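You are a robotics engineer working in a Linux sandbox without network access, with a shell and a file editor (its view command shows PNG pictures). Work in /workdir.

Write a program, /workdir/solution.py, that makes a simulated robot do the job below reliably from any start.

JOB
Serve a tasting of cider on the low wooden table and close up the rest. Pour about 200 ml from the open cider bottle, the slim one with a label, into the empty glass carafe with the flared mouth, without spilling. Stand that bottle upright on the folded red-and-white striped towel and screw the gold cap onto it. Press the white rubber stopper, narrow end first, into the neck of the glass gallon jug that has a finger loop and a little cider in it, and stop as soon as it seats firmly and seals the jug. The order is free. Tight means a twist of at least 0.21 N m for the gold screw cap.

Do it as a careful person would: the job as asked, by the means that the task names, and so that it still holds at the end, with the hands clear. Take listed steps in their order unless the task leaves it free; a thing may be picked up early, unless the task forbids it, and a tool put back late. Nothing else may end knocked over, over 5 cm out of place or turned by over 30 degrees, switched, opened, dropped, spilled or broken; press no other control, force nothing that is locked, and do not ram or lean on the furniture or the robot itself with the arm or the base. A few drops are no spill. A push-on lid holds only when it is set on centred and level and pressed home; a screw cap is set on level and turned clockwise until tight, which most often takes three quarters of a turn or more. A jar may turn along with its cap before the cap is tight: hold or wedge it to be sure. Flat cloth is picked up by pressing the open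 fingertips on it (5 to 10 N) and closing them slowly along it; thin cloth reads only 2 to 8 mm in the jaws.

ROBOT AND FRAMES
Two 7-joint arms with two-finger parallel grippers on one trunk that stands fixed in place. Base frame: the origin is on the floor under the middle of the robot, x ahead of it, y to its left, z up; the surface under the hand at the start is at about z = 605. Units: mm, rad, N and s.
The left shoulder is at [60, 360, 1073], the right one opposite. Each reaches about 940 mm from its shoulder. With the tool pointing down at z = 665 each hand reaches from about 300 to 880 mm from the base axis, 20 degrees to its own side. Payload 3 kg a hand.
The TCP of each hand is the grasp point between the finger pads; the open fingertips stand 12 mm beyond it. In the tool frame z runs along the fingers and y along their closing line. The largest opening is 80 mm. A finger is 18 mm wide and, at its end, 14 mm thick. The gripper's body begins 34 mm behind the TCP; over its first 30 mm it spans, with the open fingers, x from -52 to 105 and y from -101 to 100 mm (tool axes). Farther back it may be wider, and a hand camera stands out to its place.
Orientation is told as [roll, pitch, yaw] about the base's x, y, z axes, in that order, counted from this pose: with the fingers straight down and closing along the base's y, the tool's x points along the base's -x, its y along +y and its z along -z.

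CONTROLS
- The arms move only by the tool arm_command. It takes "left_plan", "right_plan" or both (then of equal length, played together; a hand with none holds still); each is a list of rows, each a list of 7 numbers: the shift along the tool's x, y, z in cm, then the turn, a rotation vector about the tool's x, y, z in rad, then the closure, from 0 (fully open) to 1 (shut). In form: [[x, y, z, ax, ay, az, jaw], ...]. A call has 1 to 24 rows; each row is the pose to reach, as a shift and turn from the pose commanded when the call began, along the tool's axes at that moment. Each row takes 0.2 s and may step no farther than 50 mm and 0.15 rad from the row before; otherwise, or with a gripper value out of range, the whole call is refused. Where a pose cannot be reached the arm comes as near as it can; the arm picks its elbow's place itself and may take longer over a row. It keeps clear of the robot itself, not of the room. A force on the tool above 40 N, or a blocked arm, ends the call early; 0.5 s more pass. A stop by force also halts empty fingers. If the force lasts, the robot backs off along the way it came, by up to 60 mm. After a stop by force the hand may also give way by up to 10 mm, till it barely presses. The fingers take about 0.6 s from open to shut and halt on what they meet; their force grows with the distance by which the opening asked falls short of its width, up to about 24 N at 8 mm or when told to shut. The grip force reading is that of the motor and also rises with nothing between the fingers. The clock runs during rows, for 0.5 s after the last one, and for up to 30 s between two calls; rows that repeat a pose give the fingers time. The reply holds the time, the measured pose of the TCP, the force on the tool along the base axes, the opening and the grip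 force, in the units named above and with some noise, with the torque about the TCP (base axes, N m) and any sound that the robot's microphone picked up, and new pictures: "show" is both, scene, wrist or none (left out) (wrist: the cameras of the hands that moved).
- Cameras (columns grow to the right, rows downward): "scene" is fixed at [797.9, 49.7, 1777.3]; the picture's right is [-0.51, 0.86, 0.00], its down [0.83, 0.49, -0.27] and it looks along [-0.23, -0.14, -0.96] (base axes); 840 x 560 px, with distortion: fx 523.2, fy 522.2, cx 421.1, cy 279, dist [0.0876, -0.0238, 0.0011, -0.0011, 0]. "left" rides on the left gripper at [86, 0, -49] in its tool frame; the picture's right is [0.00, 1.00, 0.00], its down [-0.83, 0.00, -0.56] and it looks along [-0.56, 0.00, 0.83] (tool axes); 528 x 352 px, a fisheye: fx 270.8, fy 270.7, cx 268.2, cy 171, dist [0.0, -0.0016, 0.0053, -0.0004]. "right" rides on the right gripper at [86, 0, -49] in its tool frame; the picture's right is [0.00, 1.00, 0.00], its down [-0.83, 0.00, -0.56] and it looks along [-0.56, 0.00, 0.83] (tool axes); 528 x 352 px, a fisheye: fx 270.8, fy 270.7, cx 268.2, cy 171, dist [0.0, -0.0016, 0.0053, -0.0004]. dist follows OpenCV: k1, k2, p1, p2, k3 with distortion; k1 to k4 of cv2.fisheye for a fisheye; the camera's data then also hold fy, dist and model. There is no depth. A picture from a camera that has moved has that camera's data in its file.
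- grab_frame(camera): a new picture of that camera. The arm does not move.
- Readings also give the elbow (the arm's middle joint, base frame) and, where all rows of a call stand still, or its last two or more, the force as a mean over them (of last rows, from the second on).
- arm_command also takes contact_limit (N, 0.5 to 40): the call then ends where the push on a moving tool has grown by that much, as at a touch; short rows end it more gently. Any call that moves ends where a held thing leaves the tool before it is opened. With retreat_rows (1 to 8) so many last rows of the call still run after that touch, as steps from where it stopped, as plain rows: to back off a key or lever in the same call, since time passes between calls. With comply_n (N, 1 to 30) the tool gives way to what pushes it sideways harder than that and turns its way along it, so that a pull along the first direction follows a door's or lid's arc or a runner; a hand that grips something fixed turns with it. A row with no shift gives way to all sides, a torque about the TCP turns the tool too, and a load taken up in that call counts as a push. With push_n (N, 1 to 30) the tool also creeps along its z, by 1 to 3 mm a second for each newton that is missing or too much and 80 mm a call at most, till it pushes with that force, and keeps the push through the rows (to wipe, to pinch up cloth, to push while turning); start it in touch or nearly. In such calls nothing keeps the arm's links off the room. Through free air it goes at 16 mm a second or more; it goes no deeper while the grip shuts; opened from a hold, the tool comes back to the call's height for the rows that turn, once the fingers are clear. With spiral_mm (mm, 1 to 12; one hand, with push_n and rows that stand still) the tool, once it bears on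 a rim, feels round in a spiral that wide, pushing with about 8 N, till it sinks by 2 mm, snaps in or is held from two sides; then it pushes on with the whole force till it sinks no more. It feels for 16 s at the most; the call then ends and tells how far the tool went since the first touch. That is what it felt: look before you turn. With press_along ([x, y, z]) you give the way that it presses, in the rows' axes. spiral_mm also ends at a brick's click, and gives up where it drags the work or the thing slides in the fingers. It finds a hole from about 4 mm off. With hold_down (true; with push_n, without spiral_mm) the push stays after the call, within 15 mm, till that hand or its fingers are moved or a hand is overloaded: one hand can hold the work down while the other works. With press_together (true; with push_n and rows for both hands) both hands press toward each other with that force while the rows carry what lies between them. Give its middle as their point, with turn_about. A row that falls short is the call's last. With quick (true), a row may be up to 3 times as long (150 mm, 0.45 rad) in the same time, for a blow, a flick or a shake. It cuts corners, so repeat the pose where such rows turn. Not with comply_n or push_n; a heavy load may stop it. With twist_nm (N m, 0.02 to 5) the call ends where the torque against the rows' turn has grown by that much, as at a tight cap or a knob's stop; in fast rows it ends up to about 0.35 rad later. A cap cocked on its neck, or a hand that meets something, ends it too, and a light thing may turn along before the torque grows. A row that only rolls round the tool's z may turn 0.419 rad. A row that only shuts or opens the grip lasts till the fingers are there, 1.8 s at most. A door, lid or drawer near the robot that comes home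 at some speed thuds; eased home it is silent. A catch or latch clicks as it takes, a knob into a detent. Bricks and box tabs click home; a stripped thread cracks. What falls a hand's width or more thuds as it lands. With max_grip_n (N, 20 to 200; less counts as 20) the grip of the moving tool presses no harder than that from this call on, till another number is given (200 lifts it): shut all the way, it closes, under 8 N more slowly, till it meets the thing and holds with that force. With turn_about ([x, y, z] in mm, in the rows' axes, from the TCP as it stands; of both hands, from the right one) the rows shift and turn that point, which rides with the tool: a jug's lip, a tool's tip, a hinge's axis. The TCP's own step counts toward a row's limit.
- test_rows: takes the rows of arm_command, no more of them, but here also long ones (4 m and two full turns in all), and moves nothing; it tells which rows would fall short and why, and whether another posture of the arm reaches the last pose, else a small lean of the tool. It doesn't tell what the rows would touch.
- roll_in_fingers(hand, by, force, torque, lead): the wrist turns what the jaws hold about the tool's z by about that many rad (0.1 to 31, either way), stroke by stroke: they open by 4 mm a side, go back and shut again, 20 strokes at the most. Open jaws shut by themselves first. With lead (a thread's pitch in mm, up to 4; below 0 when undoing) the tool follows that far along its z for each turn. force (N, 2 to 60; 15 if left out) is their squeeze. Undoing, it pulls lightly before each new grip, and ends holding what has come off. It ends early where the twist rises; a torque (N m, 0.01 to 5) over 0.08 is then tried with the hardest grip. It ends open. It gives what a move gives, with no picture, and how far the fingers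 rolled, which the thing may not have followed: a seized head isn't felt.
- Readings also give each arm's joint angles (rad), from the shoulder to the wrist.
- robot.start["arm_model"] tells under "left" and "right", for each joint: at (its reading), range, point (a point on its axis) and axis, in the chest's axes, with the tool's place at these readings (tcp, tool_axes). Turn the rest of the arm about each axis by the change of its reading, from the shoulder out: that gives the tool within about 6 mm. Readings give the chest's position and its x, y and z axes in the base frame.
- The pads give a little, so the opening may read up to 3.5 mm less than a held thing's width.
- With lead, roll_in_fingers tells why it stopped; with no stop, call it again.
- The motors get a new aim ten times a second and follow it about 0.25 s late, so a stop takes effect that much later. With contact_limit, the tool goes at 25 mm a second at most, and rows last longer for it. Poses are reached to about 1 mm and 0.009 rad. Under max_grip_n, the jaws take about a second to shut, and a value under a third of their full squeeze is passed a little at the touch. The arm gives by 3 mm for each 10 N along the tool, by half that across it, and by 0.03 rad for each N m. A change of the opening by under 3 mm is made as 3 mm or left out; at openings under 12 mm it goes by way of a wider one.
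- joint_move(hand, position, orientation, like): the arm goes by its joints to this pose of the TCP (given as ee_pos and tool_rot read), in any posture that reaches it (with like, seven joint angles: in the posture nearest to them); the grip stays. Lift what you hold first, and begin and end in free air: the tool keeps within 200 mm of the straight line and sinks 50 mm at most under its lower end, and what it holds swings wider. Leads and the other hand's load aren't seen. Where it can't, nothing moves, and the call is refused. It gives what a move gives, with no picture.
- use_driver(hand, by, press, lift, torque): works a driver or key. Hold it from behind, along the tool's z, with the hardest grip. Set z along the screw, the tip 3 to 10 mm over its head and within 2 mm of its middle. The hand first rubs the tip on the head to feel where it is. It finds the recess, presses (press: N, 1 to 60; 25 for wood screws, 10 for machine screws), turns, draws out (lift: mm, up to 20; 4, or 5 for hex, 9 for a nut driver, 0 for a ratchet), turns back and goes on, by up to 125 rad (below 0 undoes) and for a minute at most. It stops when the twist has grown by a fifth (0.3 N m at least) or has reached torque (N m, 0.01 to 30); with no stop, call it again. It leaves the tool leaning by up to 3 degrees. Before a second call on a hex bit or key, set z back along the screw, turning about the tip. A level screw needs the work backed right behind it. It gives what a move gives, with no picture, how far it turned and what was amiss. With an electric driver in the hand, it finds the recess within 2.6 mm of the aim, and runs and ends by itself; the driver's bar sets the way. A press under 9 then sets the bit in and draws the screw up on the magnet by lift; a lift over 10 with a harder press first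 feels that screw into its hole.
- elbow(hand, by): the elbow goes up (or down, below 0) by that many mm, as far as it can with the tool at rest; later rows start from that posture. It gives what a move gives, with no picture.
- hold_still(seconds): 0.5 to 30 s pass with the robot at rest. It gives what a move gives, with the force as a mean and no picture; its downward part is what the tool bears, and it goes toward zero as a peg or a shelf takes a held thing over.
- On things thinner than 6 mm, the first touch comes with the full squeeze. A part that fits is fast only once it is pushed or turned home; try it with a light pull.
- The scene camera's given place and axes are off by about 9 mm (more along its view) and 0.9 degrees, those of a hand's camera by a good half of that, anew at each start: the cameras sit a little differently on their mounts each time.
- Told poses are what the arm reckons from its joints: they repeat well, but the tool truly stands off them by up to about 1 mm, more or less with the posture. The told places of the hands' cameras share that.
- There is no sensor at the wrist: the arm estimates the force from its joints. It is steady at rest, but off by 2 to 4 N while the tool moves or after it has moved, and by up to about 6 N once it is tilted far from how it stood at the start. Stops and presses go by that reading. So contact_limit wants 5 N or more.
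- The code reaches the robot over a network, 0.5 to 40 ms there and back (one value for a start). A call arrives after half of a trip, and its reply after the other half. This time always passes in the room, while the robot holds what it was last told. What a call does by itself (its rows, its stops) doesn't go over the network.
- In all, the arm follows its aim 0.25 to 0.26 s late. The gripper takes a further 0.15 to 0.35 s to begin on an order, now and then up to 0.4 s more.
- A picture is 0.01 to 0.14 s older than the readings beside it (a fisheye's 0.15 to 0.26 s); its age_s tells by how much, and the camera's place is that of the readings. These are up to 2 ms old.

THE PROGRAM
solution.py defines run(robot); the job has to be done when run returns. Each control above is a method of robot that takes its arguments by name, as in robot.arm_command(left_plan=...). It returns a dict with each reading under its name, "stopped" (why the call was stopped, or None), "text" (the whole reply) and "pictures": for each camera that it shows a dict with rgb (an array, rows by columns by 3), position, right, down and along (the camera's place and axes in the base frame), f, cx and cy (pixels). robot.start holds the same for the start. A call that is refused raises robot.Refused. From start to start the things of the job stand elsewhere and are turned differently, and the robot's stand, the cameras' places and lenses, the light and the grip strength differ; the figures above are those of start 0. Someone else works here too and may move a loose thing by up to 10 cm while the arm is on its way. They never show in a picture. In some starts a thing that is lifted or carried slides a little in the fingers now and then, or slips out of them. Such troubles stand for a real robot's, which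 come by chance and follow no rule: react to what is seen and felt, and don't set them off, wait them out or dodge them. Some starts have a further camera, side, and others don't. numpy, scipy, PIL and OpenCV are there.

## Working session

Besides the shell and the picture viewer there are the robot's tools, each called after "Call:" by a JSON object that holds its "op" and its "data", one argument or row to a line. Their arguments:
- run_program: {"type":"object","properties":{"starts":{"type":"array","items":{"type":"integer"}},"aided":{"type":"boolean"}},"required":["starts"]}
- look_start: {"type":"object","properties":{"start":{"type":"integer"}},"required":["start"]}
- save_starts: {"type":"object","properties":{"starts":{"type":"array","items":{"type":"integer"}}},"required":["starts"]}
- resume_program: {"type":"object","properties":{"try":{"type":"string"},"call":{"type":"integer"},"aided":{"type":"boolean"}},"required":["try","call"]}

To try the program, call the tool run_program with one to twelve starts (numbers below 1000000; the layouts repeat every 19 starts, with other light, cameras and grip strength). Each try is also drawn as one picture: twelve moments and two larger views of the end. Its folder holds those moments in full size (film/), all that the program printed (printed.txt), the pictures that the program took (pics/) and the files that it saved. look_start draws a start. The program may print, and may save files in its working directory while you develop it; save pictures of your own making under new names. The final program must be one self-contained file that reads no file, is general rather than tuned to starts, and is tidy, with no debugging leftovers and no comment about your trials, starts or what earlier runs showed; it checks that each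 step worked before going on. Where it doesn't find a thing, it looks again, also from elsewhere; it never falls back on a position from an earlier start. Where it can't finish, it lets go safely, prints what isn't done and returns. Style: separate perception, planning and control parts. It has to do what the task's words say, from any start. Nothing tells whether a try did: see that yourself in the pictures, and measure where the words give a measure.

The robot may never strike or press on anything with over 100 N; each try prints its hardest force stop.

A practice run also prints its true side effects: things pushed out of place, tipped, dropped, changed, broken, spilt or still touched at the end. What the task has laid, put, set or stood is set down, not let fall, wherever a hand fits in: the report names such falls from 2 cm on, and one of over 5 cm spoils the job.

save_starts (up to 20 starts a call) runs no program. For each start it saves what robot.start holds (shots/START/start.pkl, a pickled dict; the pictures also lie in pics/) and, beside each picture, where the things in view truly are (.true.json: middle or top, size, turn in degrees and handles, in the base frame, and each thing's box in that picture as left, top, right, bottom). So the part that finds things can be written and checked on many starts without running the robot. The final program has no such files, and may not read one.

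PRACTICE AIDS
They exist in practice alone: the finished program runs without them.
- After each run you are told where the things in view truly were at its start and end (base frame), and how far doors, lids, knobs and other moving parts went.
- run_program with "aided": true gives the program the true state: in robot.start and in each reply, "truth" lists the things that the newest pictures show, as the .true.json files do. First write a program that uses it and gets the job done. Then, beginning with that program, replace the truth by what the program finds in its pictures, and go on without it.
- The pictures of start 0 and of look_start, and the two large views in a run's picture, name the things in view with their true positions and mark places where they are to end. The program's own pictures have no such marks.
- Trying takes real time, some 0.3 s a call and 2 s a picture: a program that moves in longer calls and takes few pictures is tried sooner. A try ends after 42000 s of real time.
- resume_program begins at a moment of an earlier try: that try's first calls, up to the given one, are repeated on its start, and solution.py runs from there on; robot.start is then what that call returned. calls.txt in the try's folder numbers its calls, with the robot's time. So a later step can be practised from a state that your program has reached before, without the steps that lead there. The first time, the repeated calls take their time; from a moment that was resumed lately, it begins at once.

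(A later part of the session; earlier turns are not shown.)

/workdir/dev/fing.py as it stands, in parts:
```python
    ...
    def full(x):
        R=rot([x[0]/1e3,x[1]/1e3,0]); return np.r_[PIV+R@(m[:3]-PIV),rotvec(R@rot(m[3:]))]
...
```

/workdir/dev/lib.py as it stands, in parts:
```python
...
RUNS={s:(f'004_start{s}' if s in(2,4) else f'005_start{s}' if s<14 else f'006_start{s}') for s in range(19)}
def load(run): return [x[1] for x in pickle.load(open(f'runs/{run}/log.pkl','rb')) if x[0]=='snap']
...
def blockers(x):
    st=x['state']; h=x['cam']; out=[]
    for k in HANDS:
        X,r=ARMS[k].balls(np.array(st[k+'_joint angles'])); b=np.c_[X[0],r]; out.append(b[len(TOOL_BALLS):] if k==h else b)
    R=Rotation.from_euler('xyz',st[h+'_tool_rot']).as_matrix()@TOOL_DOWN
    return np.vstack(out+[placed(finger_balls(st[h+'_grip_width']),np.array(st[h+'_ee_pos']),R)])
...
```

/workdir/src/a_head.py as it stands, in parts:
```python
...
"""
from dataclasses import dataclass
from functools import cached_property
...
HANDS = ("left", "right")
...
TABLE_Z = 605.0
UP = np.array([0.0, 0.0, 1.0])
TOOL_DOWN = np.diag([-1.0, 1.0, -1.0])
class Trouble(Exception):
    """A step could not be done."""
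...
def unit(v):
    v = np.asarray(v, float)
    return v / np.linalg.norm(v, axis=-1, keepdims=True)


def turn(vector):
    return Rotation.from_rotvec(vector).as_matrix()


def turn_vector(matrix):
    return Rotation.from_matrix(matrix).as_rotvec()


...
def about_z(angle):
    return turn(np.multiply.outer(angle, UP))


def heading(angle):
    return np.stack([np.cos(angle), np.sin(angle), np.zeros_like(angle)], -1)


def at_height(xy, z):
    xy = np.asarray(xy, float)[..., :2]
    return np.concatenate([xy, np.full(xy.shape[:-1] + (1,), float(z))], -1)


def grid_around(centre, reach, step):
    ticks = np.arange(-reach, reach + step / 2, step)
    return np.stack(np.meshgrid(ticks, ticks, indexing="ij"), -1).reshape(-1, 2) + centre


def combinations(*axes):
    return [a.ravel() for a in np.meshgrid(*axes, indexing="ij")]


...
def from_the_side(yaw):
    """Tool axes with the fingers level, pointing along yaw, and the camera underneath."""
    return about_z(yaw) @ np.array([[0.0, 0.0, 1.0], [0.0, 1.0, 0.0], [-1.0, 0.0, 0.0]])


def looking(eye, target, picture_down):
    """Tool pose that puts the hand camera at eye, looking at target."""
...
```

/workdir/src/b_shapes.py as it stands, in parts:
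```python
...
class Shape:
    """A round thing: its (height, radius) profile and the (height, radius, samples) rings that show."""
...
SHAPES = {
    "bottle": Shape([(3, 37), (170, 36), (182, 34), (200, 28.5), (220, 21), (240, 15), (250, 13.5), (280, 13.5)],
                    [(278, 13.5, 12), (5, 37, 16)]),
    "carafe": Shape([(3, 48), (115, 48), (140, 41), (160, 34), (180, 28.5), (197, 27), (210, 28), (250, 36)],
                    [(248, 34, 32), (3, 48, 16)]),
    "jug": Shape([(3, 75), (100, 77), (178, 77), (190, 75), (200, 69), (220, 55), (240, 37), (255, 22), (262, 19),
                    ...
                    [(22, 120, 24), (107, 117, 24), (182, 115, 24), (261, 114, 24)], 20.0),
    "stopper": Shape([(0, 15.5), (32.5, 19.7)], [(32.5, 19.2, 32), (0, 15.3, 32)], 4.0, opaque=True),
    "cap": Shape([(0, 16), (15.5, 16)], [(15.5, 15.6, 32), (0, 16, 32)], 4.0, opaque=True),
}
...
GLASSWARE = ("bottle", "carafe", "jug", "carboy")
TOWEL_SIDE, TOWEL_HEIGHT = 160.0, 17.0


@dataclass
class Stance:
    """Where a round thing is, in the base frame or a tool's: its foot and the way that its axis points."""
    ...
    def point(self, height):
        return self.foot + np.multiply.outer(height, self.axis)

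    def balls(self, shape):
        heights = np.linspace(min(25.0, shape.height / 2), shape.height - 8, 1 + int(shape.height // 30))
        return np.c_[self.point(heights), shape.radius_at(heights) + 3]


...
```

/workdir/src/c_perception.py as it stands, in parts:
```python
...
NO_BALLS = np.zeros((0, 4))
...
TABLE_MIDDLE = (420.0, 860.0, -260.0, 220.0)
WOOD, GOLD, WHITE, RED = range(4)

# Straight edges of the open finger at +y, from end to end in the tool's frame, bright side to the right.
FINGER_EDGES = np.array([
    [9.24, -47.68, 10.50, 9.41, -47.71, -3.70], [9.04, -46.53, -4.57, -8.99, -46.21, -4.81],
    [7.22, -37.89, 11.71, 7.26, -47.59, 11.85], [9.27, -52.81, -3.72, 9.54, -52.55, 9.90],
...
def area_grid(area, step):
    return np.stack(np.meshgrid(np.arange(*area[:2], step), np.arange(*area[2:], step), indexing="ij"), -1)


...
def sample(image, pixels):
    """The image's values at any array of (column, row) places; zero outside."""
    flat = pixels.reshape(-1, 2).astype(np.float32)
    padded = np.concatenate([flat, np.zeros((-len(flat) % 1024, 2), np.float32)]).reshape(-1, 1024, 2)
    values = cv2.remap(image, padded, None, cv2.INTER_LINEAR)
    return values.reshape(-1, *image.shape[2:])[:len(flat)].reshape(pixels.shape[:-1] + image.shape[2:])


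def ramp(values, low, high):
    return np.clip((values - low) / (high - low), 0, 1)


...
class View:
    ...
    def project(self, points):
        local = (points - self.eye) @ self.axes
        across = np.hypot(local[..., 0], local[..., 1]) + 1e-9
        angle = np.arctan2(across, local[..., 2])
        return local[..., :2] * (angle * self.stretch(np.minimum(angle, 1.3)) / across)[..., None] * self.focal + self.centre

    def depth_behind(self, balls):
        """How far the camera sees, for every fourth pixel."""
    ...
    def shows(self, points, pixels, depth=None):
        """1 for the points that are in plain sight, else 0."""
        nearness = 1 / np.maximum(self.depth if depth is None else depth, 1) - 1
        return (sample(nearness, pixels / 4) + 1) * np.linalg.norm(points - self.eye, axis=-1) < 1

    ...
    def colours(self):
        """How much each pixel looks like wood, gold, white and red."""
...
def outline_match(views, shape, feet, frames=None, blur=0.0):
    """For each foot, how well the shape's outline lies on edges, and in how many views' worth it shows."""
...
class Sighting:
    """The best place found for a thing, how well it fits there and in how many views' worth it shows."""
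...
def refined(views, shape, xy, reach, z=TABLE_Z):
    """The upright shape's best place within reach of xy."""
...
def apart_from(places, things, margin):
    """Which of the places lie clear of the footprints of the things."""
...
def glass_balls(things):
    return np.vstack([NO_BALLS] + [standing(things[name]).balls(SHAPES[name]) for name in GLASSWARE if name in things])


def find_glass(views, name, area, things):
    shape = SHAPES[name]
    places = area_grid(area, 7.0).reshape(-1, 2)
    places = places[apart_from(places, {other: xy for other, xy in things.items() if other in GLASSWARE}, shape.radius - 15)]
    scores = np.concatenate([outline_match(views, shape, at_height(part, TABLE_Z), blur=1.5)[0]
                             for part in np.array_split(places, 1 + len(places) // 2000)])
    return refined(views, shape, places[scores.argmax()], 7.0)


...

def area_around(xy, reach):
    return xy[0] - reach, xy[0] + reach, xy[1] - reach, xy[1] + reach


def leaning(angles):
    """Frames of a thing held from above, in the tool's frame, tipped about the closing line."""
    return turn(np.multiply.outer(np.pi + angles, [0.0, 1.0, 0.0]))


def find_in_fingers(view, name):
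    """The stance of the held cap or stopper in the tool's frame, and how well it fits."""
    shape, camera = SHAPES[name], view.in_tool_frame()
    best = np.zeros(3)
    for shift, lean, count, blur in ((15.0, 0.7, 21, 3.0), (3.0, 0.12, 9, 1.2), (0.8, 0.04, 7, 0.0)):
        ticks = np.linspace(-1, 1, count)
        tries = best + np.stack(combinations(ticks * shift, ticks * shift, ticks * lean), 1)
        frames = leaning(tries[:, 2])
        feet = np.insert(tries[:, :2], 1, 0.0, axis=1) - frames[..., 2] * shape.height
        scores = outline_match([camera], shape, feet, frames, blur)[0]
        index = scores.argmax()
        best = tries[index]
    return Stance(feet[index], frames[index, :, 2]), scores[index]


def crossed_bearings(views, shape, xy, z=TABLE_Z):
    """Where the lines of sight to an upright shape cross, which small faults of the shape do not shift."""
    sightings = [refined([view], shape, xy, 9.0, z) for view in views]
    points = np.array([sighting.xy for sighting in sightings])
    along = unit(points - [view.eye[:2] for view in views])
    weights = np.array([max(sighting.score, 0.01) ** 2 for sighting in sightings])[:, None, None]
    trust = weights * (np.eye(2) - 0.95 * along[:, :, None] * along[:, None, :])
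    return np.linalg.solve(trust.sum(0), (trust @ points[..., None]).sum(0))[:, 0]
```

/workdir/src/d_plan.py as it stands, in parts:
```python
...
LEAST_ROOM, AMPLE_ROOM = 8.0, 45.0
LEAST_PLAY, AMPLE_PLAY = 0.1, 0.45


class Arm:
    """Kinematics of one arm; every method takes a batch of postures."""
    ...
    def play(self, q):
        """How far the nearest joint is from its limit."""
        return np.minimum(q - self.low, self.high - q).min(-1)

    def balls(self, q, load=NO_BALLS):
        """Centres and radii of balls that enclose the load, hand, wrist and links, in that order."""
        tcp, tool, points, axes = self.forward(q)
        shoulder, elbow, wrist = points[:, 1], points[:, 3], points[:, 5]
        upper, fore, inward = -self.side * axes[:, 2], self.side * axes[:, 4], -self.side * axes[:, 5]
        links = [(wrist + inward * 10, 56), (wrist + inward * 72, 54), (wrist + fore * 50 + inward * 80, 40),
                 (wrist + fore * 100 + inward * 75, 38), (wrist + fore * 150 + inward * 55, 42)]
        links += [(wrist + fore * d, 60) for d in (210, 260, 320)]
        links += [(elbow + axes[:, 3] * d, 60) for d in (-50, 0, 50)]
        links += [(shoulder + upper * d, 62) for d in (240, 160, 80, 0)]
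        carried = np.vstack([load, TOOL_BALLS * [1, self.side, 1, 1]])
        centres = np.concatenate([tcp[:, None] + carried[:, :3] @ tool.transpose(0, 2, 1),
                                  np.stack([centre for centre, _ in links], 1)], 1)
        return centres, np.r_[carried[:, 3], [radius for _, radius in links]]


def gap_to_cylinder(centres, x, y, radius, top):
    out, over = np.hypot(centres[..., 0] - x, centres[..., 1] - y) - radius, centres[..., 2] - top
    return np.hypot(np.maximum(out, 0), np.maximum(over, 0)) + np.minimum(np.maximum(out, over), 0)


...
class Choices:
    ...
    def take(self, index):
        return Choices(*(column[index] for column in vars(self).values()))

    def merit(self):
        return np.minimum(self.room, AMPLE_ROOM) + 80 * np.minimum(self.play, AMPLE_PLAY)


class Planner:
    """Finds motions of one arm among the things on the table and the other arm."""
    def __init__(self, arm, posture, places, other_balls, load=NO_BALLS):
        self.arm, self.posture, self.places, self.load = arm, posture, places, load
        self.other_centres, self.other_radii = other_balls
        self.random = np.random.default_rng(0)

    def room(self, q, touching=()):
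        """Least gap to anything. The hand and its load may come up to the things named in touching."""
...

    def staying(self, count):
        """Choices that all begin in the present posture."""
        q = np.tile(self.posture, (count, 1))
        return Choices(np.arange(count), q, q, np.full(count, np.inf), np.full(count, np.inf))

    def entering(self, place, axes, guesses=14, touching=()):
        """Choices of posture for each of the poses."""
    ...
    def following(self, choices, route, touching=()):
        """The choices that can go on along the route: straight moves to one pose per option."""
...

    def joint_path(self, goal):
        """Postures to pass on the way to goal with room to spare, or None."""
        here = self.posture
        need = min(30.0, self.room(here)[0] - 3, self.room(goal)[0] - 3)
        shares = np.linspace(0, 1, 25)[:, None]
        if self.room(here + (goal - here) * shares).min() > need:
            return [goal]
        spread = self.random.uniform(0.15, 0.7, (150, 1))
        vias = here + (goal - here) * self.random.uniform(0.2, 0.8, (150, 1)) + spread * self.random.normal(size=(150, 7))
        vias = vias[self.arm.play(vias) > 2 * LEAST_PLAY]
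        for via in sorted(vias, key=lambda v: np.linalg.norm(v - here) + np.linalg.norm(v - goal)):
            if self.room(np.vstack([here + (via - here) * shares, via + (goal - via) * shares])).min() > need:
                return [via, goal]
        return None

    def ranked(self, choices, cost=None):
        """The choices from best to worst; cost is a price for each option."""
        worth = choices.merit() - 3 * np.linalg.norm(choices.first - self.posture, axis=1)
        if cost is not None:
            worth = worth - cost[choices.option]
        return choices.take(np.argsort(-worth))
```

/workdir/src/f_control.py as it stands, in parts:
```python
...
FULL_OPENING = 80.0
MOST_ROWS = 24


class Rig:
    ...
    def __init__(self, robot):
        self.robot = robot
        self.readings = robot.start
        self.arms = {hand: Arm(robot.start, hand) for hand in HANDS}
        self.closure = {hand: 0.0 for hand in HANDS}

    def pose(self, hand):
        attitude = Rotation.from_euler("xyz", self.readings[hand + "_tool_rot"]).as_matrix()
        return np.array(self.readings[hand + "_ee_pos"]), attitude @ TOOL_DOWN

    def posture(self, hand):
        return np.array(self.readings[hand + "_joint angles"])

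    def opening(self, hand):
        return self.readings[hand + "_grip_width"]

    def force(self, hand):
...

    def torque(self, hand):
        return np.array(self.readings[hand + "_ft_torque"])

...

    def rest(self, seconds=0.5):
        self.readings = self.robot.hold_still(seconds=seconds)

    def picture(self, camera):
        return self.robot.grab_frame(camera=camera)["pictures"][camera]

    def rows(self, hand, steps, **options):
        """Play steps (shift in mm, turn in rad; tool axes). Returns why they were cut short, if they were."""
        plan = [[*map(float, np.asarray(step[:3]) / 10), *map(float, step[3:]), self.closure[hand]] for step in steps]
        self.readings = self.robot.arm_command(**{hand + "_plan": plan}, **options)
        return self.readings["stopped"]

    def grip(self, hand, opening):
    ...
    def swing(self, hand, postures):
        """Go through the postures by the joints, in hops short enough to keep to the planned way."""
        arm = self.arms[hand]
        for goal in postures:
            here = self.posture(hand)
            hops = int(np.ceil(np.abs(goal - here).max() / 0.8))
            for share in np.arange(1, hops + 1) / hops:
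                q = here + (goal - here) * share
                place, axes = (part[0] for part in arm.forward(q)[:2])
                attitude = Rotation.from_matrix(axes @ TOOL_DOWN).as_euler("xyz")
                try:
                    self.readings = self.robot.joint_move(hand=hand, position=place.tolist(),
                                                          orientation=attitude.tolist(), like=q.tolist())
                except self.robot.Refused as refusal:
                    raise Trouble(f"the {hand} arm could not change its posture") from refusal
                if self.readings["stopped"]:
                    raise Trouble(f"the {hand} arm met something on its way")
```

View /workdir/dev/m.png

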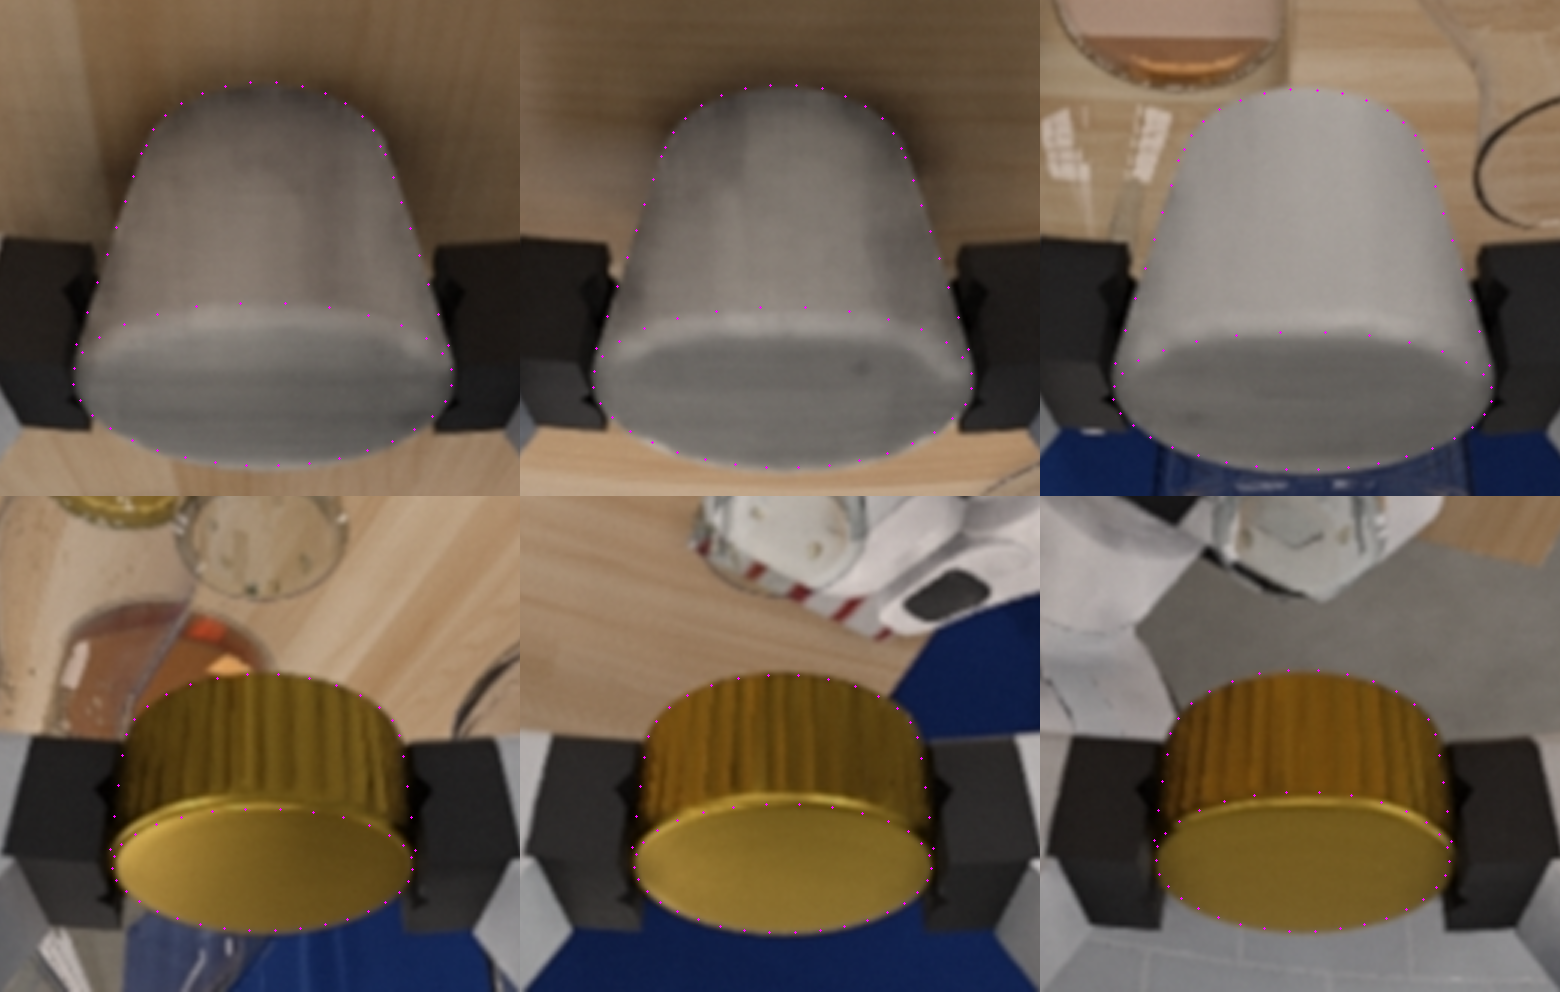

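```bash
cd /workdir && python3 - <<'E'
p='src/c_perception.py'; s=open(p).read()
a=s.index('def find_glass('); b=s.index('def leaning(')
s=s[:a]+'''def area_around(xy, reach):
    return xy[0] - reach, xy[0] + reach, xy[1] - reach, xy[1] + reach


def find_glass(views, name, area, things):
    shape = SHAPES[name]
    places = area_grid(area, 7.0).reshape(-1, 2)
    scores = np.concatenate([outline_match(views, shape, at_height(part, TABLE_Z), blur=1.5)[0]
                             for part in np.array_split(places, 1 + len(places) // 2000)])
    taken = {other: xy for other, xy in things.items() if other in GLASSWARE}
    return refined(views, shape, places[np.argmax(scores - ~apart_from(places, taken, shape.radius - 15))], 5.0)


class ColourMap:
    """The views' colours laid onto a level plane over an area and a border around it."""

    def __init__(self, views, area, step, border, z, things):
        cells = at_height(area_grid(np.add(area, np.array([-1, 1, -1, 1]) * border * step), step), z)
        self.colours, self.shown = 0.0, 0.0
        for view in views:
            pixels = view.project(cells)
            through_glass = ~view.shows(cells, pixels, view.depth_behind(glass_balls(things)))
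            weight = (view.shows(cells, pixels) * np.where(through_glass, 0.1, 1.0)).astype(np.float32)
            self.colours, self.shown = self.colours + sample(view.colours, pixels) * weight[..., None], self.shown + weight
        self.inner = (slice(border, -border),) * 2
        self.places = cells[self.inner].reshape(-1, 3)[:, :2]
        self.offsets = grid_around(0, border * step, step).reshape(2 * border + 1, -1, 2)

    def mean(self, image, patch):
        """The image's mean under the patch, for each place of the area."""
        return cv2.filter2D(image, -1, (patch / patch.sum()).astype(np.float32))[self.inner].ravel()

    def share(self, colour, patch):
        return self.mean(self.colours[..., colour], patch) / (self.mean(self.shown, patch) + 0.15)

    def best(self, scores, patch):
        index = scores.argmax()
        return Sighting(self.places[index], scores[index], self.mean(self.shown, patch)[index])


def find_small(views, name, area, things):
    """The cap or the stopper, however it lies: a spot of its colour with wood around it."""
    plane = ColourMap(views, area, 2.5, 20, TABLE_Z + SHAPES[name].height / 2, things)
    radius = np.linalg.norm(plane.offsets, axis=-1)
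    spot, ring, colour = radius < 17, (radius > 34) & (radius < 48), GOLD if name == "cap" else WHITE
    scores = (plane.share(colour, spot) - 1.5 * plane.share(colour, ring)) * ramp(plane.share(WOOD, ring), 0.1, 0.4)
    return plane.best(scores * apart_from(plane.places, things, 10), spot)


def find_towel(views, area, things):
    """A square of cloth with red stripes in it and wood around it."""
    plane = ColourMap(views, area, 4.0, 36, TABLE_Z + TOWEL_HEIGHT / 2, things)
    red, white, wood = (plane.colours[..., colour] / (plane.shown + 0.15) for colour in (RED, WHITE, WOOD))
    cloth, sightings = 2.5 * red + 0.3 * white - wood, []
    for angle in np.radians(np.arange(0, 90, 10)):
        out = np.abs(plane.offsets @ about_z(angle)[:2, :2]).max(-1) - TOWEL_SIDE / 2
        inside, around = ramp(out, 2, -2), ramp(out, 2, 6) * (out < 26)
        scores = (plane.mean(cloth, inside) - 0.6 * plane.mean(cloth, around)) * ramp(plane.mean(red, inside), 0.01, 0.08)
        sightings.append(plane.best(scores, inside))
    return max(sightings, key=lambda sighting: sighting.score)


def find(views, name, area, things):
    """Search an area for one thing, given the known places. A plain sighting scores about 1."""
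    others = {other: xy for other, xy in things.items() if other != name}
    if name == "towel":
        sighting = find_towel(views, area, others)
    else:
        sighting = (find_glass if name in GLASSWARE else find_small)(views, name, area, others)
    return Sighting(sighting.xy, sighting.score / PLAIN_SCORES[name], sighting.shown)


def seems_moved(views, name, things):
    """A better guess at the thing's place if the views speak against the known one, else None."""
    here = find(views, name, area_around(things[name], 3.5), things)
    if here.shown < 0.6 or here.score > 0.8:
        return None
    best = find(views, name, area_around(things[name], FARTHEST_MOVE), things)
    if best.score > max(FOUND, here.score + 0.3) and np.linalg.norm(best.xy - things[name]) > 10:
        return best.xy
    return things[name] if here.score < 0.2 and here.shown > 0.85 else None


'''+s[b:]
s=s.replace('''WOOD, GOLD, WHITE, RED = range(4)
''','''WOOD, GOLD, WHITE, RED = range(4)
PLAIN_SCORES = {"carboy": 0.4, "jug": 0.55, "carafe": 0.5, "bottle": 0.42, "towel": 0.7, "stopper": 0.85, "cap": 0.85}
FOUND = 0.6
FARTHEST_MOVE = 120.0
''')
s+='''def find_held_bottle(views, pose, hold):
    """The stance of the bottle in the frame of the tool at pose, searched near hold, and how well it fits."""
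    place, axes = pose
    middle = hold.point(GRASP_HEIGHT)
    best = np.array([middle[0], middle[2], np.arctan2(hold.axis[2], -hold.axis[0])])
    for spans, counts, blur in (((36, 8, 0.14), (19, 5, 9), 1.5), ((4, 3, 0.03), (9, 7, 7), 0.0)):
        tries = best + np.stack(combinations(*(np.linspace(-span, span, n) for span, n in zip(spans, counts))), 1)
        frames = leaning(tries[:, 2] + np.pi / 2)
        feet = np.insert(tries[:, :2], 1, 0.0, axis=1) - frames[..., 2] * GRASP_HEIGHT
        scores = outline_match(views, SHAPES["bottle"], place + feet @ axes.T, axes @ frames, blur)[0]
        index = np.argmax(scores - 0.004 * np.abs(tries[:, 1] - GRASP_DEPTH) - 0.3 * np.abs(tries[:, 2]))
        best = tries[index]
    return Stance(feet[index], frames[index, :, 2]), scores[index] / PLAIN_SCORES["bottle"]


def cider_in_carafe(empty, view, carafe):
    """The volume in the carafe, from where its near and far walls differ from the view of it empty."""
    heights, around = np.arange(-8, 66, 0.5), np.linspace(-0.8, 0.8, 17)
    bearing = np.arctan2(*(view.eye[:2] - carafe)[::-1])

    def change(angles):
        wall = at_height(carafe, TABLE_Z) + CARAFE_BORE * heading(angles) + np.outer(heights, UP)[:, None]
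        now, before = (np.log(sample(seen.rgb, seen.project(wall)) + 6) for seen in (view, empty))
        return (now - before).mean(1)

    near, far = change(bearing + around), change(bearing + np.pi + 0.7 * around)
    exposure = np.median(near[:8], 0)
    amber, shade = (near - exposure) @ [1, 0, -1], -(far - exposure).mean(1)
    if amber.max() < 0.1:
        return 0.0
    drop = np.correlate(np.pad(amber + shade, 6, "edge"), np.r_[np.ones(6), 0, -np.ones(6)], "valid")
    over_peak = heights - heights[amber.argmax()]
    level = heights[np.argmax(np.where((over_peak >= 0) & (over_peak < 9), drop, -np.inf))]
    if amber.max() < 0.3:
        level = 5.5 + 20 * amber.max()
    return np.pi * CARAFE_BORE ** 2 * (level - CARAFE_FLOOR) / 1000


'''
open(p,'w').write(s)

p='src/b_shapes.py'; s=open(p).read()
s=s.replace('''Shape([(0, 15.5), (32.5, 19.7)], [(32.5, 19.2, 32), (0, 15.3, 32)]''','''Shape([(0, 15.2), (32.5, 19.4)], [(32.5, 18.9, 32), (0, 15.0, 32)]''')
s=s.replace('''Shape([(0, 16), (15.5, 16)], [(15.5, 15.6, 32), (0, 16, 32)]''','''Shape([(0, 15.6), (15.5, 15.6)], [(15.5, 15.2, 32), (0, 15.6, 32)]''')
s=s.replace('''TOWEL_SIDE, TOWEL_HEIGHT = 160.0, 17.0
''','''TOWEL_SIDE, TOWEL_HEIGHT = 160.0, 17.0
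CARAFE_BORE, CARAFE_FLOOR = 45.3, 2.8
GRASP_HEIGHT = 130.0      # of the fingers above the bottle's foot
GRASP_DEPTH = 5.5         # of the bottle's axis beyond the TCP
''')
s+='''# How each thing is meant to sit in the fingers, and the opening that it then reads.
HOLDS = {
    "bottle": Stance(np.array([GRASP_HEIGHT, 0.0, GRASP_DEPTH]), np.array([-1.0, 0.0, 0.0])),
    "stopper": Stance(np.array([0.0, 0.0, 28.0]), -UP),
    "cap": Stance(np.array([0.0, 0.0, 14.5]), -UP),
}
WIDTHS = {"bottle": 72.5, "stopper": 37.5, "cap": 31.5}


'''
open(p,'w').write(s)

p='src/d_plan.py'; s=open(p).read()
s=s.replace('''    def merit(self):''','''    def fork(self, count):
        """Each choice repeated count times, numbered anew."""
        forked = self.take(np.repeat(np.arange(len(self)), count))
        forked.option = np.arange(len(forked))
        return forked

    def merit(self):''')
s=s.replace('''        self.other_centres, self.other_radii = other_balls
''','''        self.other_centres, self.other_radii = other_balls[:, :3], other_balls[:, 3]
''')
s=s.replace('''    def staying(self, count):
        """Choices that all begin in the present posture."""
        q = np.tile(self.posture, (count, 1))
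        return Choices(np.arange(count), q, q, np.full(count, np.inf), np.full(count, np.inf))
''','''    def staying(self):
        """The one choice of going on from the present posture."""
        q = self.posture[None]
        return Choices(np.arange(1), q, q, np.full(1, np.inf), np.full(1, np.inf))
''')
s=s.replace('''    def joint_path(self, goal):''','''    def carrying(self, choices, goal, onward=(), touching=()):
        """The best choices for taking the upright bottle to goal and onward, and their route to goal."""
        start, best = self.arm.forward(choices.last)[:2], (-np.inf, choices.take([]), None)
        for aside, rise, price in DETOURS:
            if best[0] > AMPLE_ROOM + 80 * AMPLE_PLAY - 15 - price:
                break
            route = detour(start, goal, aside, rise)
            found = self.ranked(self.following(self.following(choices, route), onward, touching))
            if len(found) and found.merit()[0] - price > best[0]:
                best = found.merit()[0] - price, found, route
        return best[1:]

    def joint_path(self, goal):''')
s=s.replace('''LEAST_PLAY, AMPLE_PLAY = 0.1, 0.45
''','''LEAST_PLAY, AMPLE_PLAY = 0.1, 0.45
# Ways to carry the bottle, as (swerve, rise, price): straight, around either side, over everything.
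DETOURS = [(0, 0, 0), (110, 0, 10), (-110, 0, 10), (220, 0, 20), (-220, 0, 20), (0, 290, 45)]
''')
s=s.replace('''@dataclass
class Choices:''','''def detour(start, goal, aside, rise):
    """Three poses that lead from each start pose to its goal pose."""
    way, swing = goal[0] - start[0], turn_vector(start[1].transpose(0, 2, 1) @ goal[1])
    offset = aside * unit(np.cross(UP, way + 1e-6)) + rise * UP
    shares = (0.0, 1.0) if rise else (0.25, 0.75)
    return [(start[0] + way * share + offset, start[1] @ turn(swing * share)) for share in shares] + [goal]


@dataclass
class Choices:''')
s=s.replace('''        """Centres and radii of balls that enclose the load, hand, wrist and links, in that order."""''','''        """Centres and radii of balls that enclose the load, hand, wrist and links, in that order."""''')
s=s.replace('''

def gap_to_cylinder(''','''
    def body(self, q, load=NO_BALLS):
        """The balls of all the postures in one list."""
        centres, radii = self.balls(q, load)
        return np.c_[centres.reshape(-1, 3), np.tile(radii, len(centres))]


def gap_to_cylinder(''')
s=s.replace('''        if cost is not None:
            worth = worth - cost[choices.option]
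''','''        if cost is not None:
            worth = worth - cost[choices.option]
''')
open(p,'w').write(s)
E
cat > src/e_moves.py <<'E'
YAWS = np.radians(np.arange(-180, 180, 10.0))
APPROACH = 60.0           # straight way of the open hand onto the bottle
HOVER = 200.0             # of the open hand over the start of that way
LIFT = 50.0
CLEAR_Z = 1000.0          # a hand that points down passes over the glassware from this height on
LIP_RADIUS = 12.0
TILT_OVER_MOUTH = np.radians(55)
LAST_TILT = np.radians(96)
OVER_MOUTH = 45.0         # of a held closure while the hand looks at the mouth
STROKE = 3.6              # rad that the wrist turns the cap by in one go


def pick(route, option):
    """One option's poses out of a route that has a pose for each option."""
    return [(place[option] if np.ndim(place) == 2 else place, axes[option] if np.ndim(axes) == 3 else axes)
            for place, axes in route]


def raised(pose, height):
    return pose[0] + height * UP, pose[1]


def holding_pose(name, foot, yaw, hold=None):
    """Tool pose that has the held thing upright with its foot at a point."""
    usual, hold = HOLDS[name].axis, hold or HOLDS[name]
    lean = np.arctan2(np.cross(hold.axis, usual)[1], hold.axis @ usual)
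    axes = (from_the_side if name == "bottle" else from_above)(yaw) @ turn([0.0, lean, 0.0])
    return foot - axes @ hold.foot, axes


def backed_off(pose):
    return pose[0] - APPROACH * pose[1][..., 2], pose[1]


def pouring_pose(carafe, yaw, way, tilt, hold):
    """Tool pose for the bottle rolled by tilt to one side (way), its lip over or on its way to the carafe."""
    yaw, way = np.broadcast_arrays(yaw, way)
    forward = -way[..., None] * from_the_side(yaw)[..., 1]
    axes = from_the_side(yaw) @ about_z(way * tilt)
    lip = hold.point(SHAPES["bottle"].height) - way[..., None] * [0.0, LIP_RADIUS, 0.0]
    share = min(tilt / TILT_OVER_MOUTH, 1.0)
    ahead = np.interp(share, [0, 0.5, 1], [-115, -58, -11])
    over_rim = SHAPES["carafe"].height + 12 + 30 / np.tan(np.clip(tilt, TILT_OVER_MOUTH, np.pi / 2))
    height = np.interp(share, [0, 1], [SHAPES["bottle"].height + LIFT, over_rim])
    return at_height(carafe, TABLE_Z + height) + forward * ahead - (axes @ lip[..., None])[..., 0], axes


def tilting_route(carafe, yaw, way, first, last, hold, step=0.24):
    tilts = np.linspace(first, last, 2 + int(abs(last - first) / step))[1:]
    return [pouring_pose(carafe, yaw, way, tilt, hold) for tilt in tilts]


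def rolling_route(pose, angle):
    return [(pose[0], pose[1] @ about_z(part)) for part in np.linspace(0, angle, 2 + int(abs(angle)))[1:]]


def plan_descent(planner, name, xy):
    """Ways to come down on the cap or stopper from above, one option for each of YAWS."""
    grasp = holding_pose(name, at_height(xy, TABLE_Z), YAWS)
    choices = planner.entering(at_height(xy, CLEAR_Z), grasp[1], 6)
    return planner.following(planner.following(choices, [raised(grasp, 60)]), [grasp], (name,)), grasp


def plan_closing(planner, name, vessel, xy, hold, looks, screwing):
    """Ways to look at a mouth from sides a quarter turn apart, then to set the closure on it."""
    mouth = at_height(xy, TABLE_Z + SHAPES[vessel].height)
    above = [holding_pose(name, mouth + OVER_MOUTH * UP, YAWS - quarter * np.pi / 2, hold) for quarter in range(looks)[::-1]]
    seat = holding_pose(name, mouth - 15 * UP, YAWS, hold)
    choices = planner.entering(*raised(above[0], 25), 8)
    route = above + [seat] + (rolling_route(seat, STROKE) if screwing else [])
    return planner.following(choices, route, (vessel,)), above


def plan_pour(planner, choices, carafe, hold):
    """Ways to carry the lifted bottle beside the carafe and tilt it, with their route, yaw and way."""
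    _, yaw, way = combinations(choices.option, YAWS[::2], [1.0, -1.0])
    found, route = planner.carrying(choices.fork(len(YAWS)), pouring_pose(carafe, yaw, way, 0.0, hold),
                                    tilting_route(carafe, yaw, way, 0.0, LAST_TILT, hold), ("carafe",))
    return found, route, yaw, way


def plan_standing(planner, choices, spots, z, hold, touching=(), leaving=False):
    """Ways to carry the lifted bottle over one of the spots and lower it, with their route, foot and yaw."""
    _, spot, yaw = combinations(choices.option, np.arange(len(spots)), YAWS[::2] if len(spots) > 1 else YAWS)
    feet = at_height(spots, z)[spot]
    down = holding_pose("bottle", feet, yaw, hold)
    onward = [down] + ([backed_off(down), raised(backed_off(down), HOVER)] if leaving else [])
    found, route = planner.carrying(choices.fork(len(yaw) // len(choices)), raised(down, LIFT), onward, touching)
    return found, route, feet, yaw


def plan_bottle_grasp(planner, bottle):
    """Ways to take the bottle from the side and lift it, one option for each of YAWS."""
    grasp = holding_pose("bottle", at_height(bottle, TABLE_Z), YAWS)
    choices = planner.following(planner.entering(*raised(backed_off(grasp), HOVER)), [backed_off(grasp)])
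    return planner.ranked(planner.following(choices, [grasp, raised(grasp, LIFT)], ("bottle",)))


def plan_lookout(planner, points, elevations, distances, blockers, earlier=()):
    """Camera poses around the points, with a price for what hides them and for eyes used earlier."""
    target = points.mean(0)
    bearing, elevation, distance = combinations(YAWS[::2], elevations, distances)
    toward_eye = heading(bearing) * np.cos(elevation)[:, None] + np.outer(np.sin(elevation), UP)
    eyes = target + distance[:, None] * toward_eye
    lines = points - eyes[:, None]
    offsets = blockers[:, :3] - eyes[:, None]
    share = np.clip(lines @ offsets.transpose(0, 2, 1) / (lines ** 2).sum(-1, keepdims=True), 0, 1)
    gaps = np.linalg.norm(lines[:, :, None] * share[..., None] - offsets[:, None], axis=-1) - blockers[:, 3]
    cost = 150 * ramp(gaps.min(-1, initial=np.inf), 15, 0).mean(1) + (distance - min(distances)) / 20
    for eye in earlier:
        cost = cost + 80 * ramp(toward_eye @ unit(eye - target), 0.7, 1.0)
    return planner.entering(*looking(eyes, target, UP), 5), cost


E
python3 - <<'E'
p='/workdir/src/f_control.py'; s=open(p).read()
s=s.replace('''        self.closure = {hand: 0.0 for hand in HANDS}
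''','''        self.closure = {hand: 0.0 for hand in HANDS}
        self.sounds = ""

    def call(self, control, **arguments):
        """Run a control, keep its readings and return why it was cut short, if it was."""
        try:
            self.readings = getattr(self.robot, control)(**arguments)
        except self.robot.Refused as refusal:
            raise Trouble(f"the robot refused a move ({refusal})") from refusal
        self.sounds += str(self.readings.get("heard") or "")
        return self.readings["stopped"]
''')
a=s.index('    def torque(self'); b=s.index('    def picture(')
s=s[:a]+'''    def rest(self, seconds=0.5):
        self.call("hold_still", seconds=seconds)

'''+s[b:]
s=s.replace('''        self.readings = self.robot.arm_command(**{hand + "_plan": plan}, **options)
        return self.readings["stopped"]
''','''        return self.call("arm_command", **{hand + "_plan": plan}, **options)
''')
a=s.index('                attitude = Rotation.from_matrix(axes @ TOOL_DOWN)')
s=s[:a]+'''                with warnings.catch_warnings():
                    warnings.filterwarnings("ignore", "Gimbal lock")
                    attitude = Rotation.from_matrix(axes @ TOOL_DOWN).as_euler("xyz")
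                if self.call("joint_move", hand=hand, position=place.tolist(), orientation=attitude.tolist(), like=q.tolist()):
                    raise Trouble(f"the {hand} arm met something on its way")


'''
s=s.replace('MOST_ROWS = 24\n','')
open(p,'w').write(s)
p='/workdir/src/a_head.py'; s=open(p).read()
s=s.replace('from dataclasses','import warnings\nfrom dataclasses')
open(p,'w').write(s)
E
cat > dev/u9.py <<'E'
from lib import *
PP={**pickle.load(open('dev/P0.pkl','rb')),**pickle.load(open('dev/P1.pkl','rb'))}
H=HOLDS['bottle']; LOAD=H.balls(SHAPES['bottle'])
for s in range(int(sys.argv[1]),19,2):
    P=PP[s]; P.pop('stopper'); X=[x for x in load(RUNS[s]) if x['tag'].startswith('sv')]
    qR=np.array(X[0]['state']['right_joint angles']); qL=np.array(X[-1]['state']['left_joint angles']); t=time.time()
    other=ARMS['right'].body(qR); pl=Planner(ARMS['left'],qL,P,other); rest={k:v for k,v in P.items() if k!='bottle'}; p2=Planner(ARMS['left'],qL,rest,other,LOAD)
    g=plan_bottle_grasp(pl,P['bottle']); g=g.take(np.arange(min(len(g),16)))
    f,route,yaw,way=plan_pour(p2,g,P['carafe'],H); o=f.option[0]; t1=time.time()-t
    c=p2.following(g.fork(36).take([o]),route); c.room[:]=c.play[:]=np.inf
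    sp=area_grid((430,700,-60,240),50.).reshape(-1,2); sp=sp[apart_from(sp,rest,90)]; t=time.time()
    f2,r2,feet,y2=plan_standing(p2,c,sp,605,H); t2=time.time()-t
    c=f2.take(np.arange(min(8,len(f2)))); c=p2.following(c,[r2[-1]]); t=time.time()
    f3,r3,feet3,y3=plan_standing(p2,c,[P['towel']],622,H,('towel',),True)
    print(s,len(g),'grasp',np.degrees(YAWS[g.option[o//36]]).round(),g.room[o//36].round(),'pour',len(f),np.degrees(yaw[o]).round(),way[o],f.room[0].round(),f.play[0].round(2),(route[0][0][o]-route[-1][0][o]).round(),round(t1,1),'| spot',len(f2),feet[f2.option[0]][:2],f2.room[0].round(),round(t2,1),'| towel',len(f3),np.degrees(y3[f3.option[0]]).round(),f3.room[0].round(),f3.play[0].round(2),round(time.time()-t,1),flush=True)
E
(OMP_NUM_THREADS=1 python3 dev/u9.py 0 > /tmp/a0 2>&1 & OMP_NUM_THREADS=1 python3 dev/u9.py 1 > /tmp/a1 2>&1; wait; cat /tmp/a0 /tmp/a1)
```

```text
Traceback (most recent call last):
  File "/workdir/dev/u9.py", line 9, in <module>
    f,route,yaw,way=plan_pour(p2,g,P['carafe'],H); o=f.option[0]; t1=time.time()-t
                                                     ~~~~~~~~^^^
IndexError: index 0 is out of bounds for axis 0 with size 0
1 16 grasp -90.0 30.0 pour 63 -120.0 -1.0 13.0 0.47 [-42. -44.   0.] 1.2 | spot 78 [530. 190.] 21.0 0.2 | towel 56 -80.0 21.0 0.5 0.3
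3 16 grasp -100.0 30.0 pour 64 -80.0 -1.0 13.0 0.49 [ 76. 269.   0.] 1.8 | spot 83 [480. 190.] 20.0 0.4 | towel 48 -50.0 20.0 0.47 0.8
5 16 grasp -130.0 30.0 pour 76 -80.0 -1.0 13.0 0.59 [-126.  140.    0.] 2.0 | spot 64 [480. 190.] 18.0 0.4 | towel 48 -50.0 18.0 0.52 0.7
7 16 grasp -120.0 30.0 pour 64 -100.0 -1.0 13.0 0.51 [83. 83.  0.] 1.3 | spot 38 [480. 190.] 17.0 0.3 | towel 48 -50.0 17.0 0.51 0.6
9 16 grasp -140.0 30.0 pour 72 -80.0 -1.0 13.0 0.58 [-89. 140.   0.] 1.8 | spot 105 [480. 190.] 20.0 0.2 | towel 56 -60.0 20.0 0.51 0.3
11 16 grasp -130.0 30.0 pour 84 -100.0 -1.0 13.0 0.64 [  5. 128.   0.] 1.8 | spot 55 [480. 190.] 19.0 0.3 | towel 64 -90.0 19.0 0.45 1.0
13 16 grasp -130.0 30.0 pour 88 -100.0 -1.0 13.0 0.56 [-23.  71.   0.] 1.5 | spot 10 [480. 190.] 16.0 0.1 | towel 72 -70.0 16.0 0.51 0.7
15 16 grasp -100.0 30.0 pour 64 -100.0 -1.0 13.0 0.56 [ 80. 202.   0.] 1.9 | spot 59 [480. 190.] 18.0 0.4 | towel 48 -50.0 18.0 0.52 0.7
17 16 grasp -130.0 30.0 pour 90 -140.0 -1.0 13.0 0.69 [-59.  12.   0.] 1.5 | spot 17 [530. 190.] 18.0 0.2 | towel 64 -90.0 18.0 0.47 0.7
```

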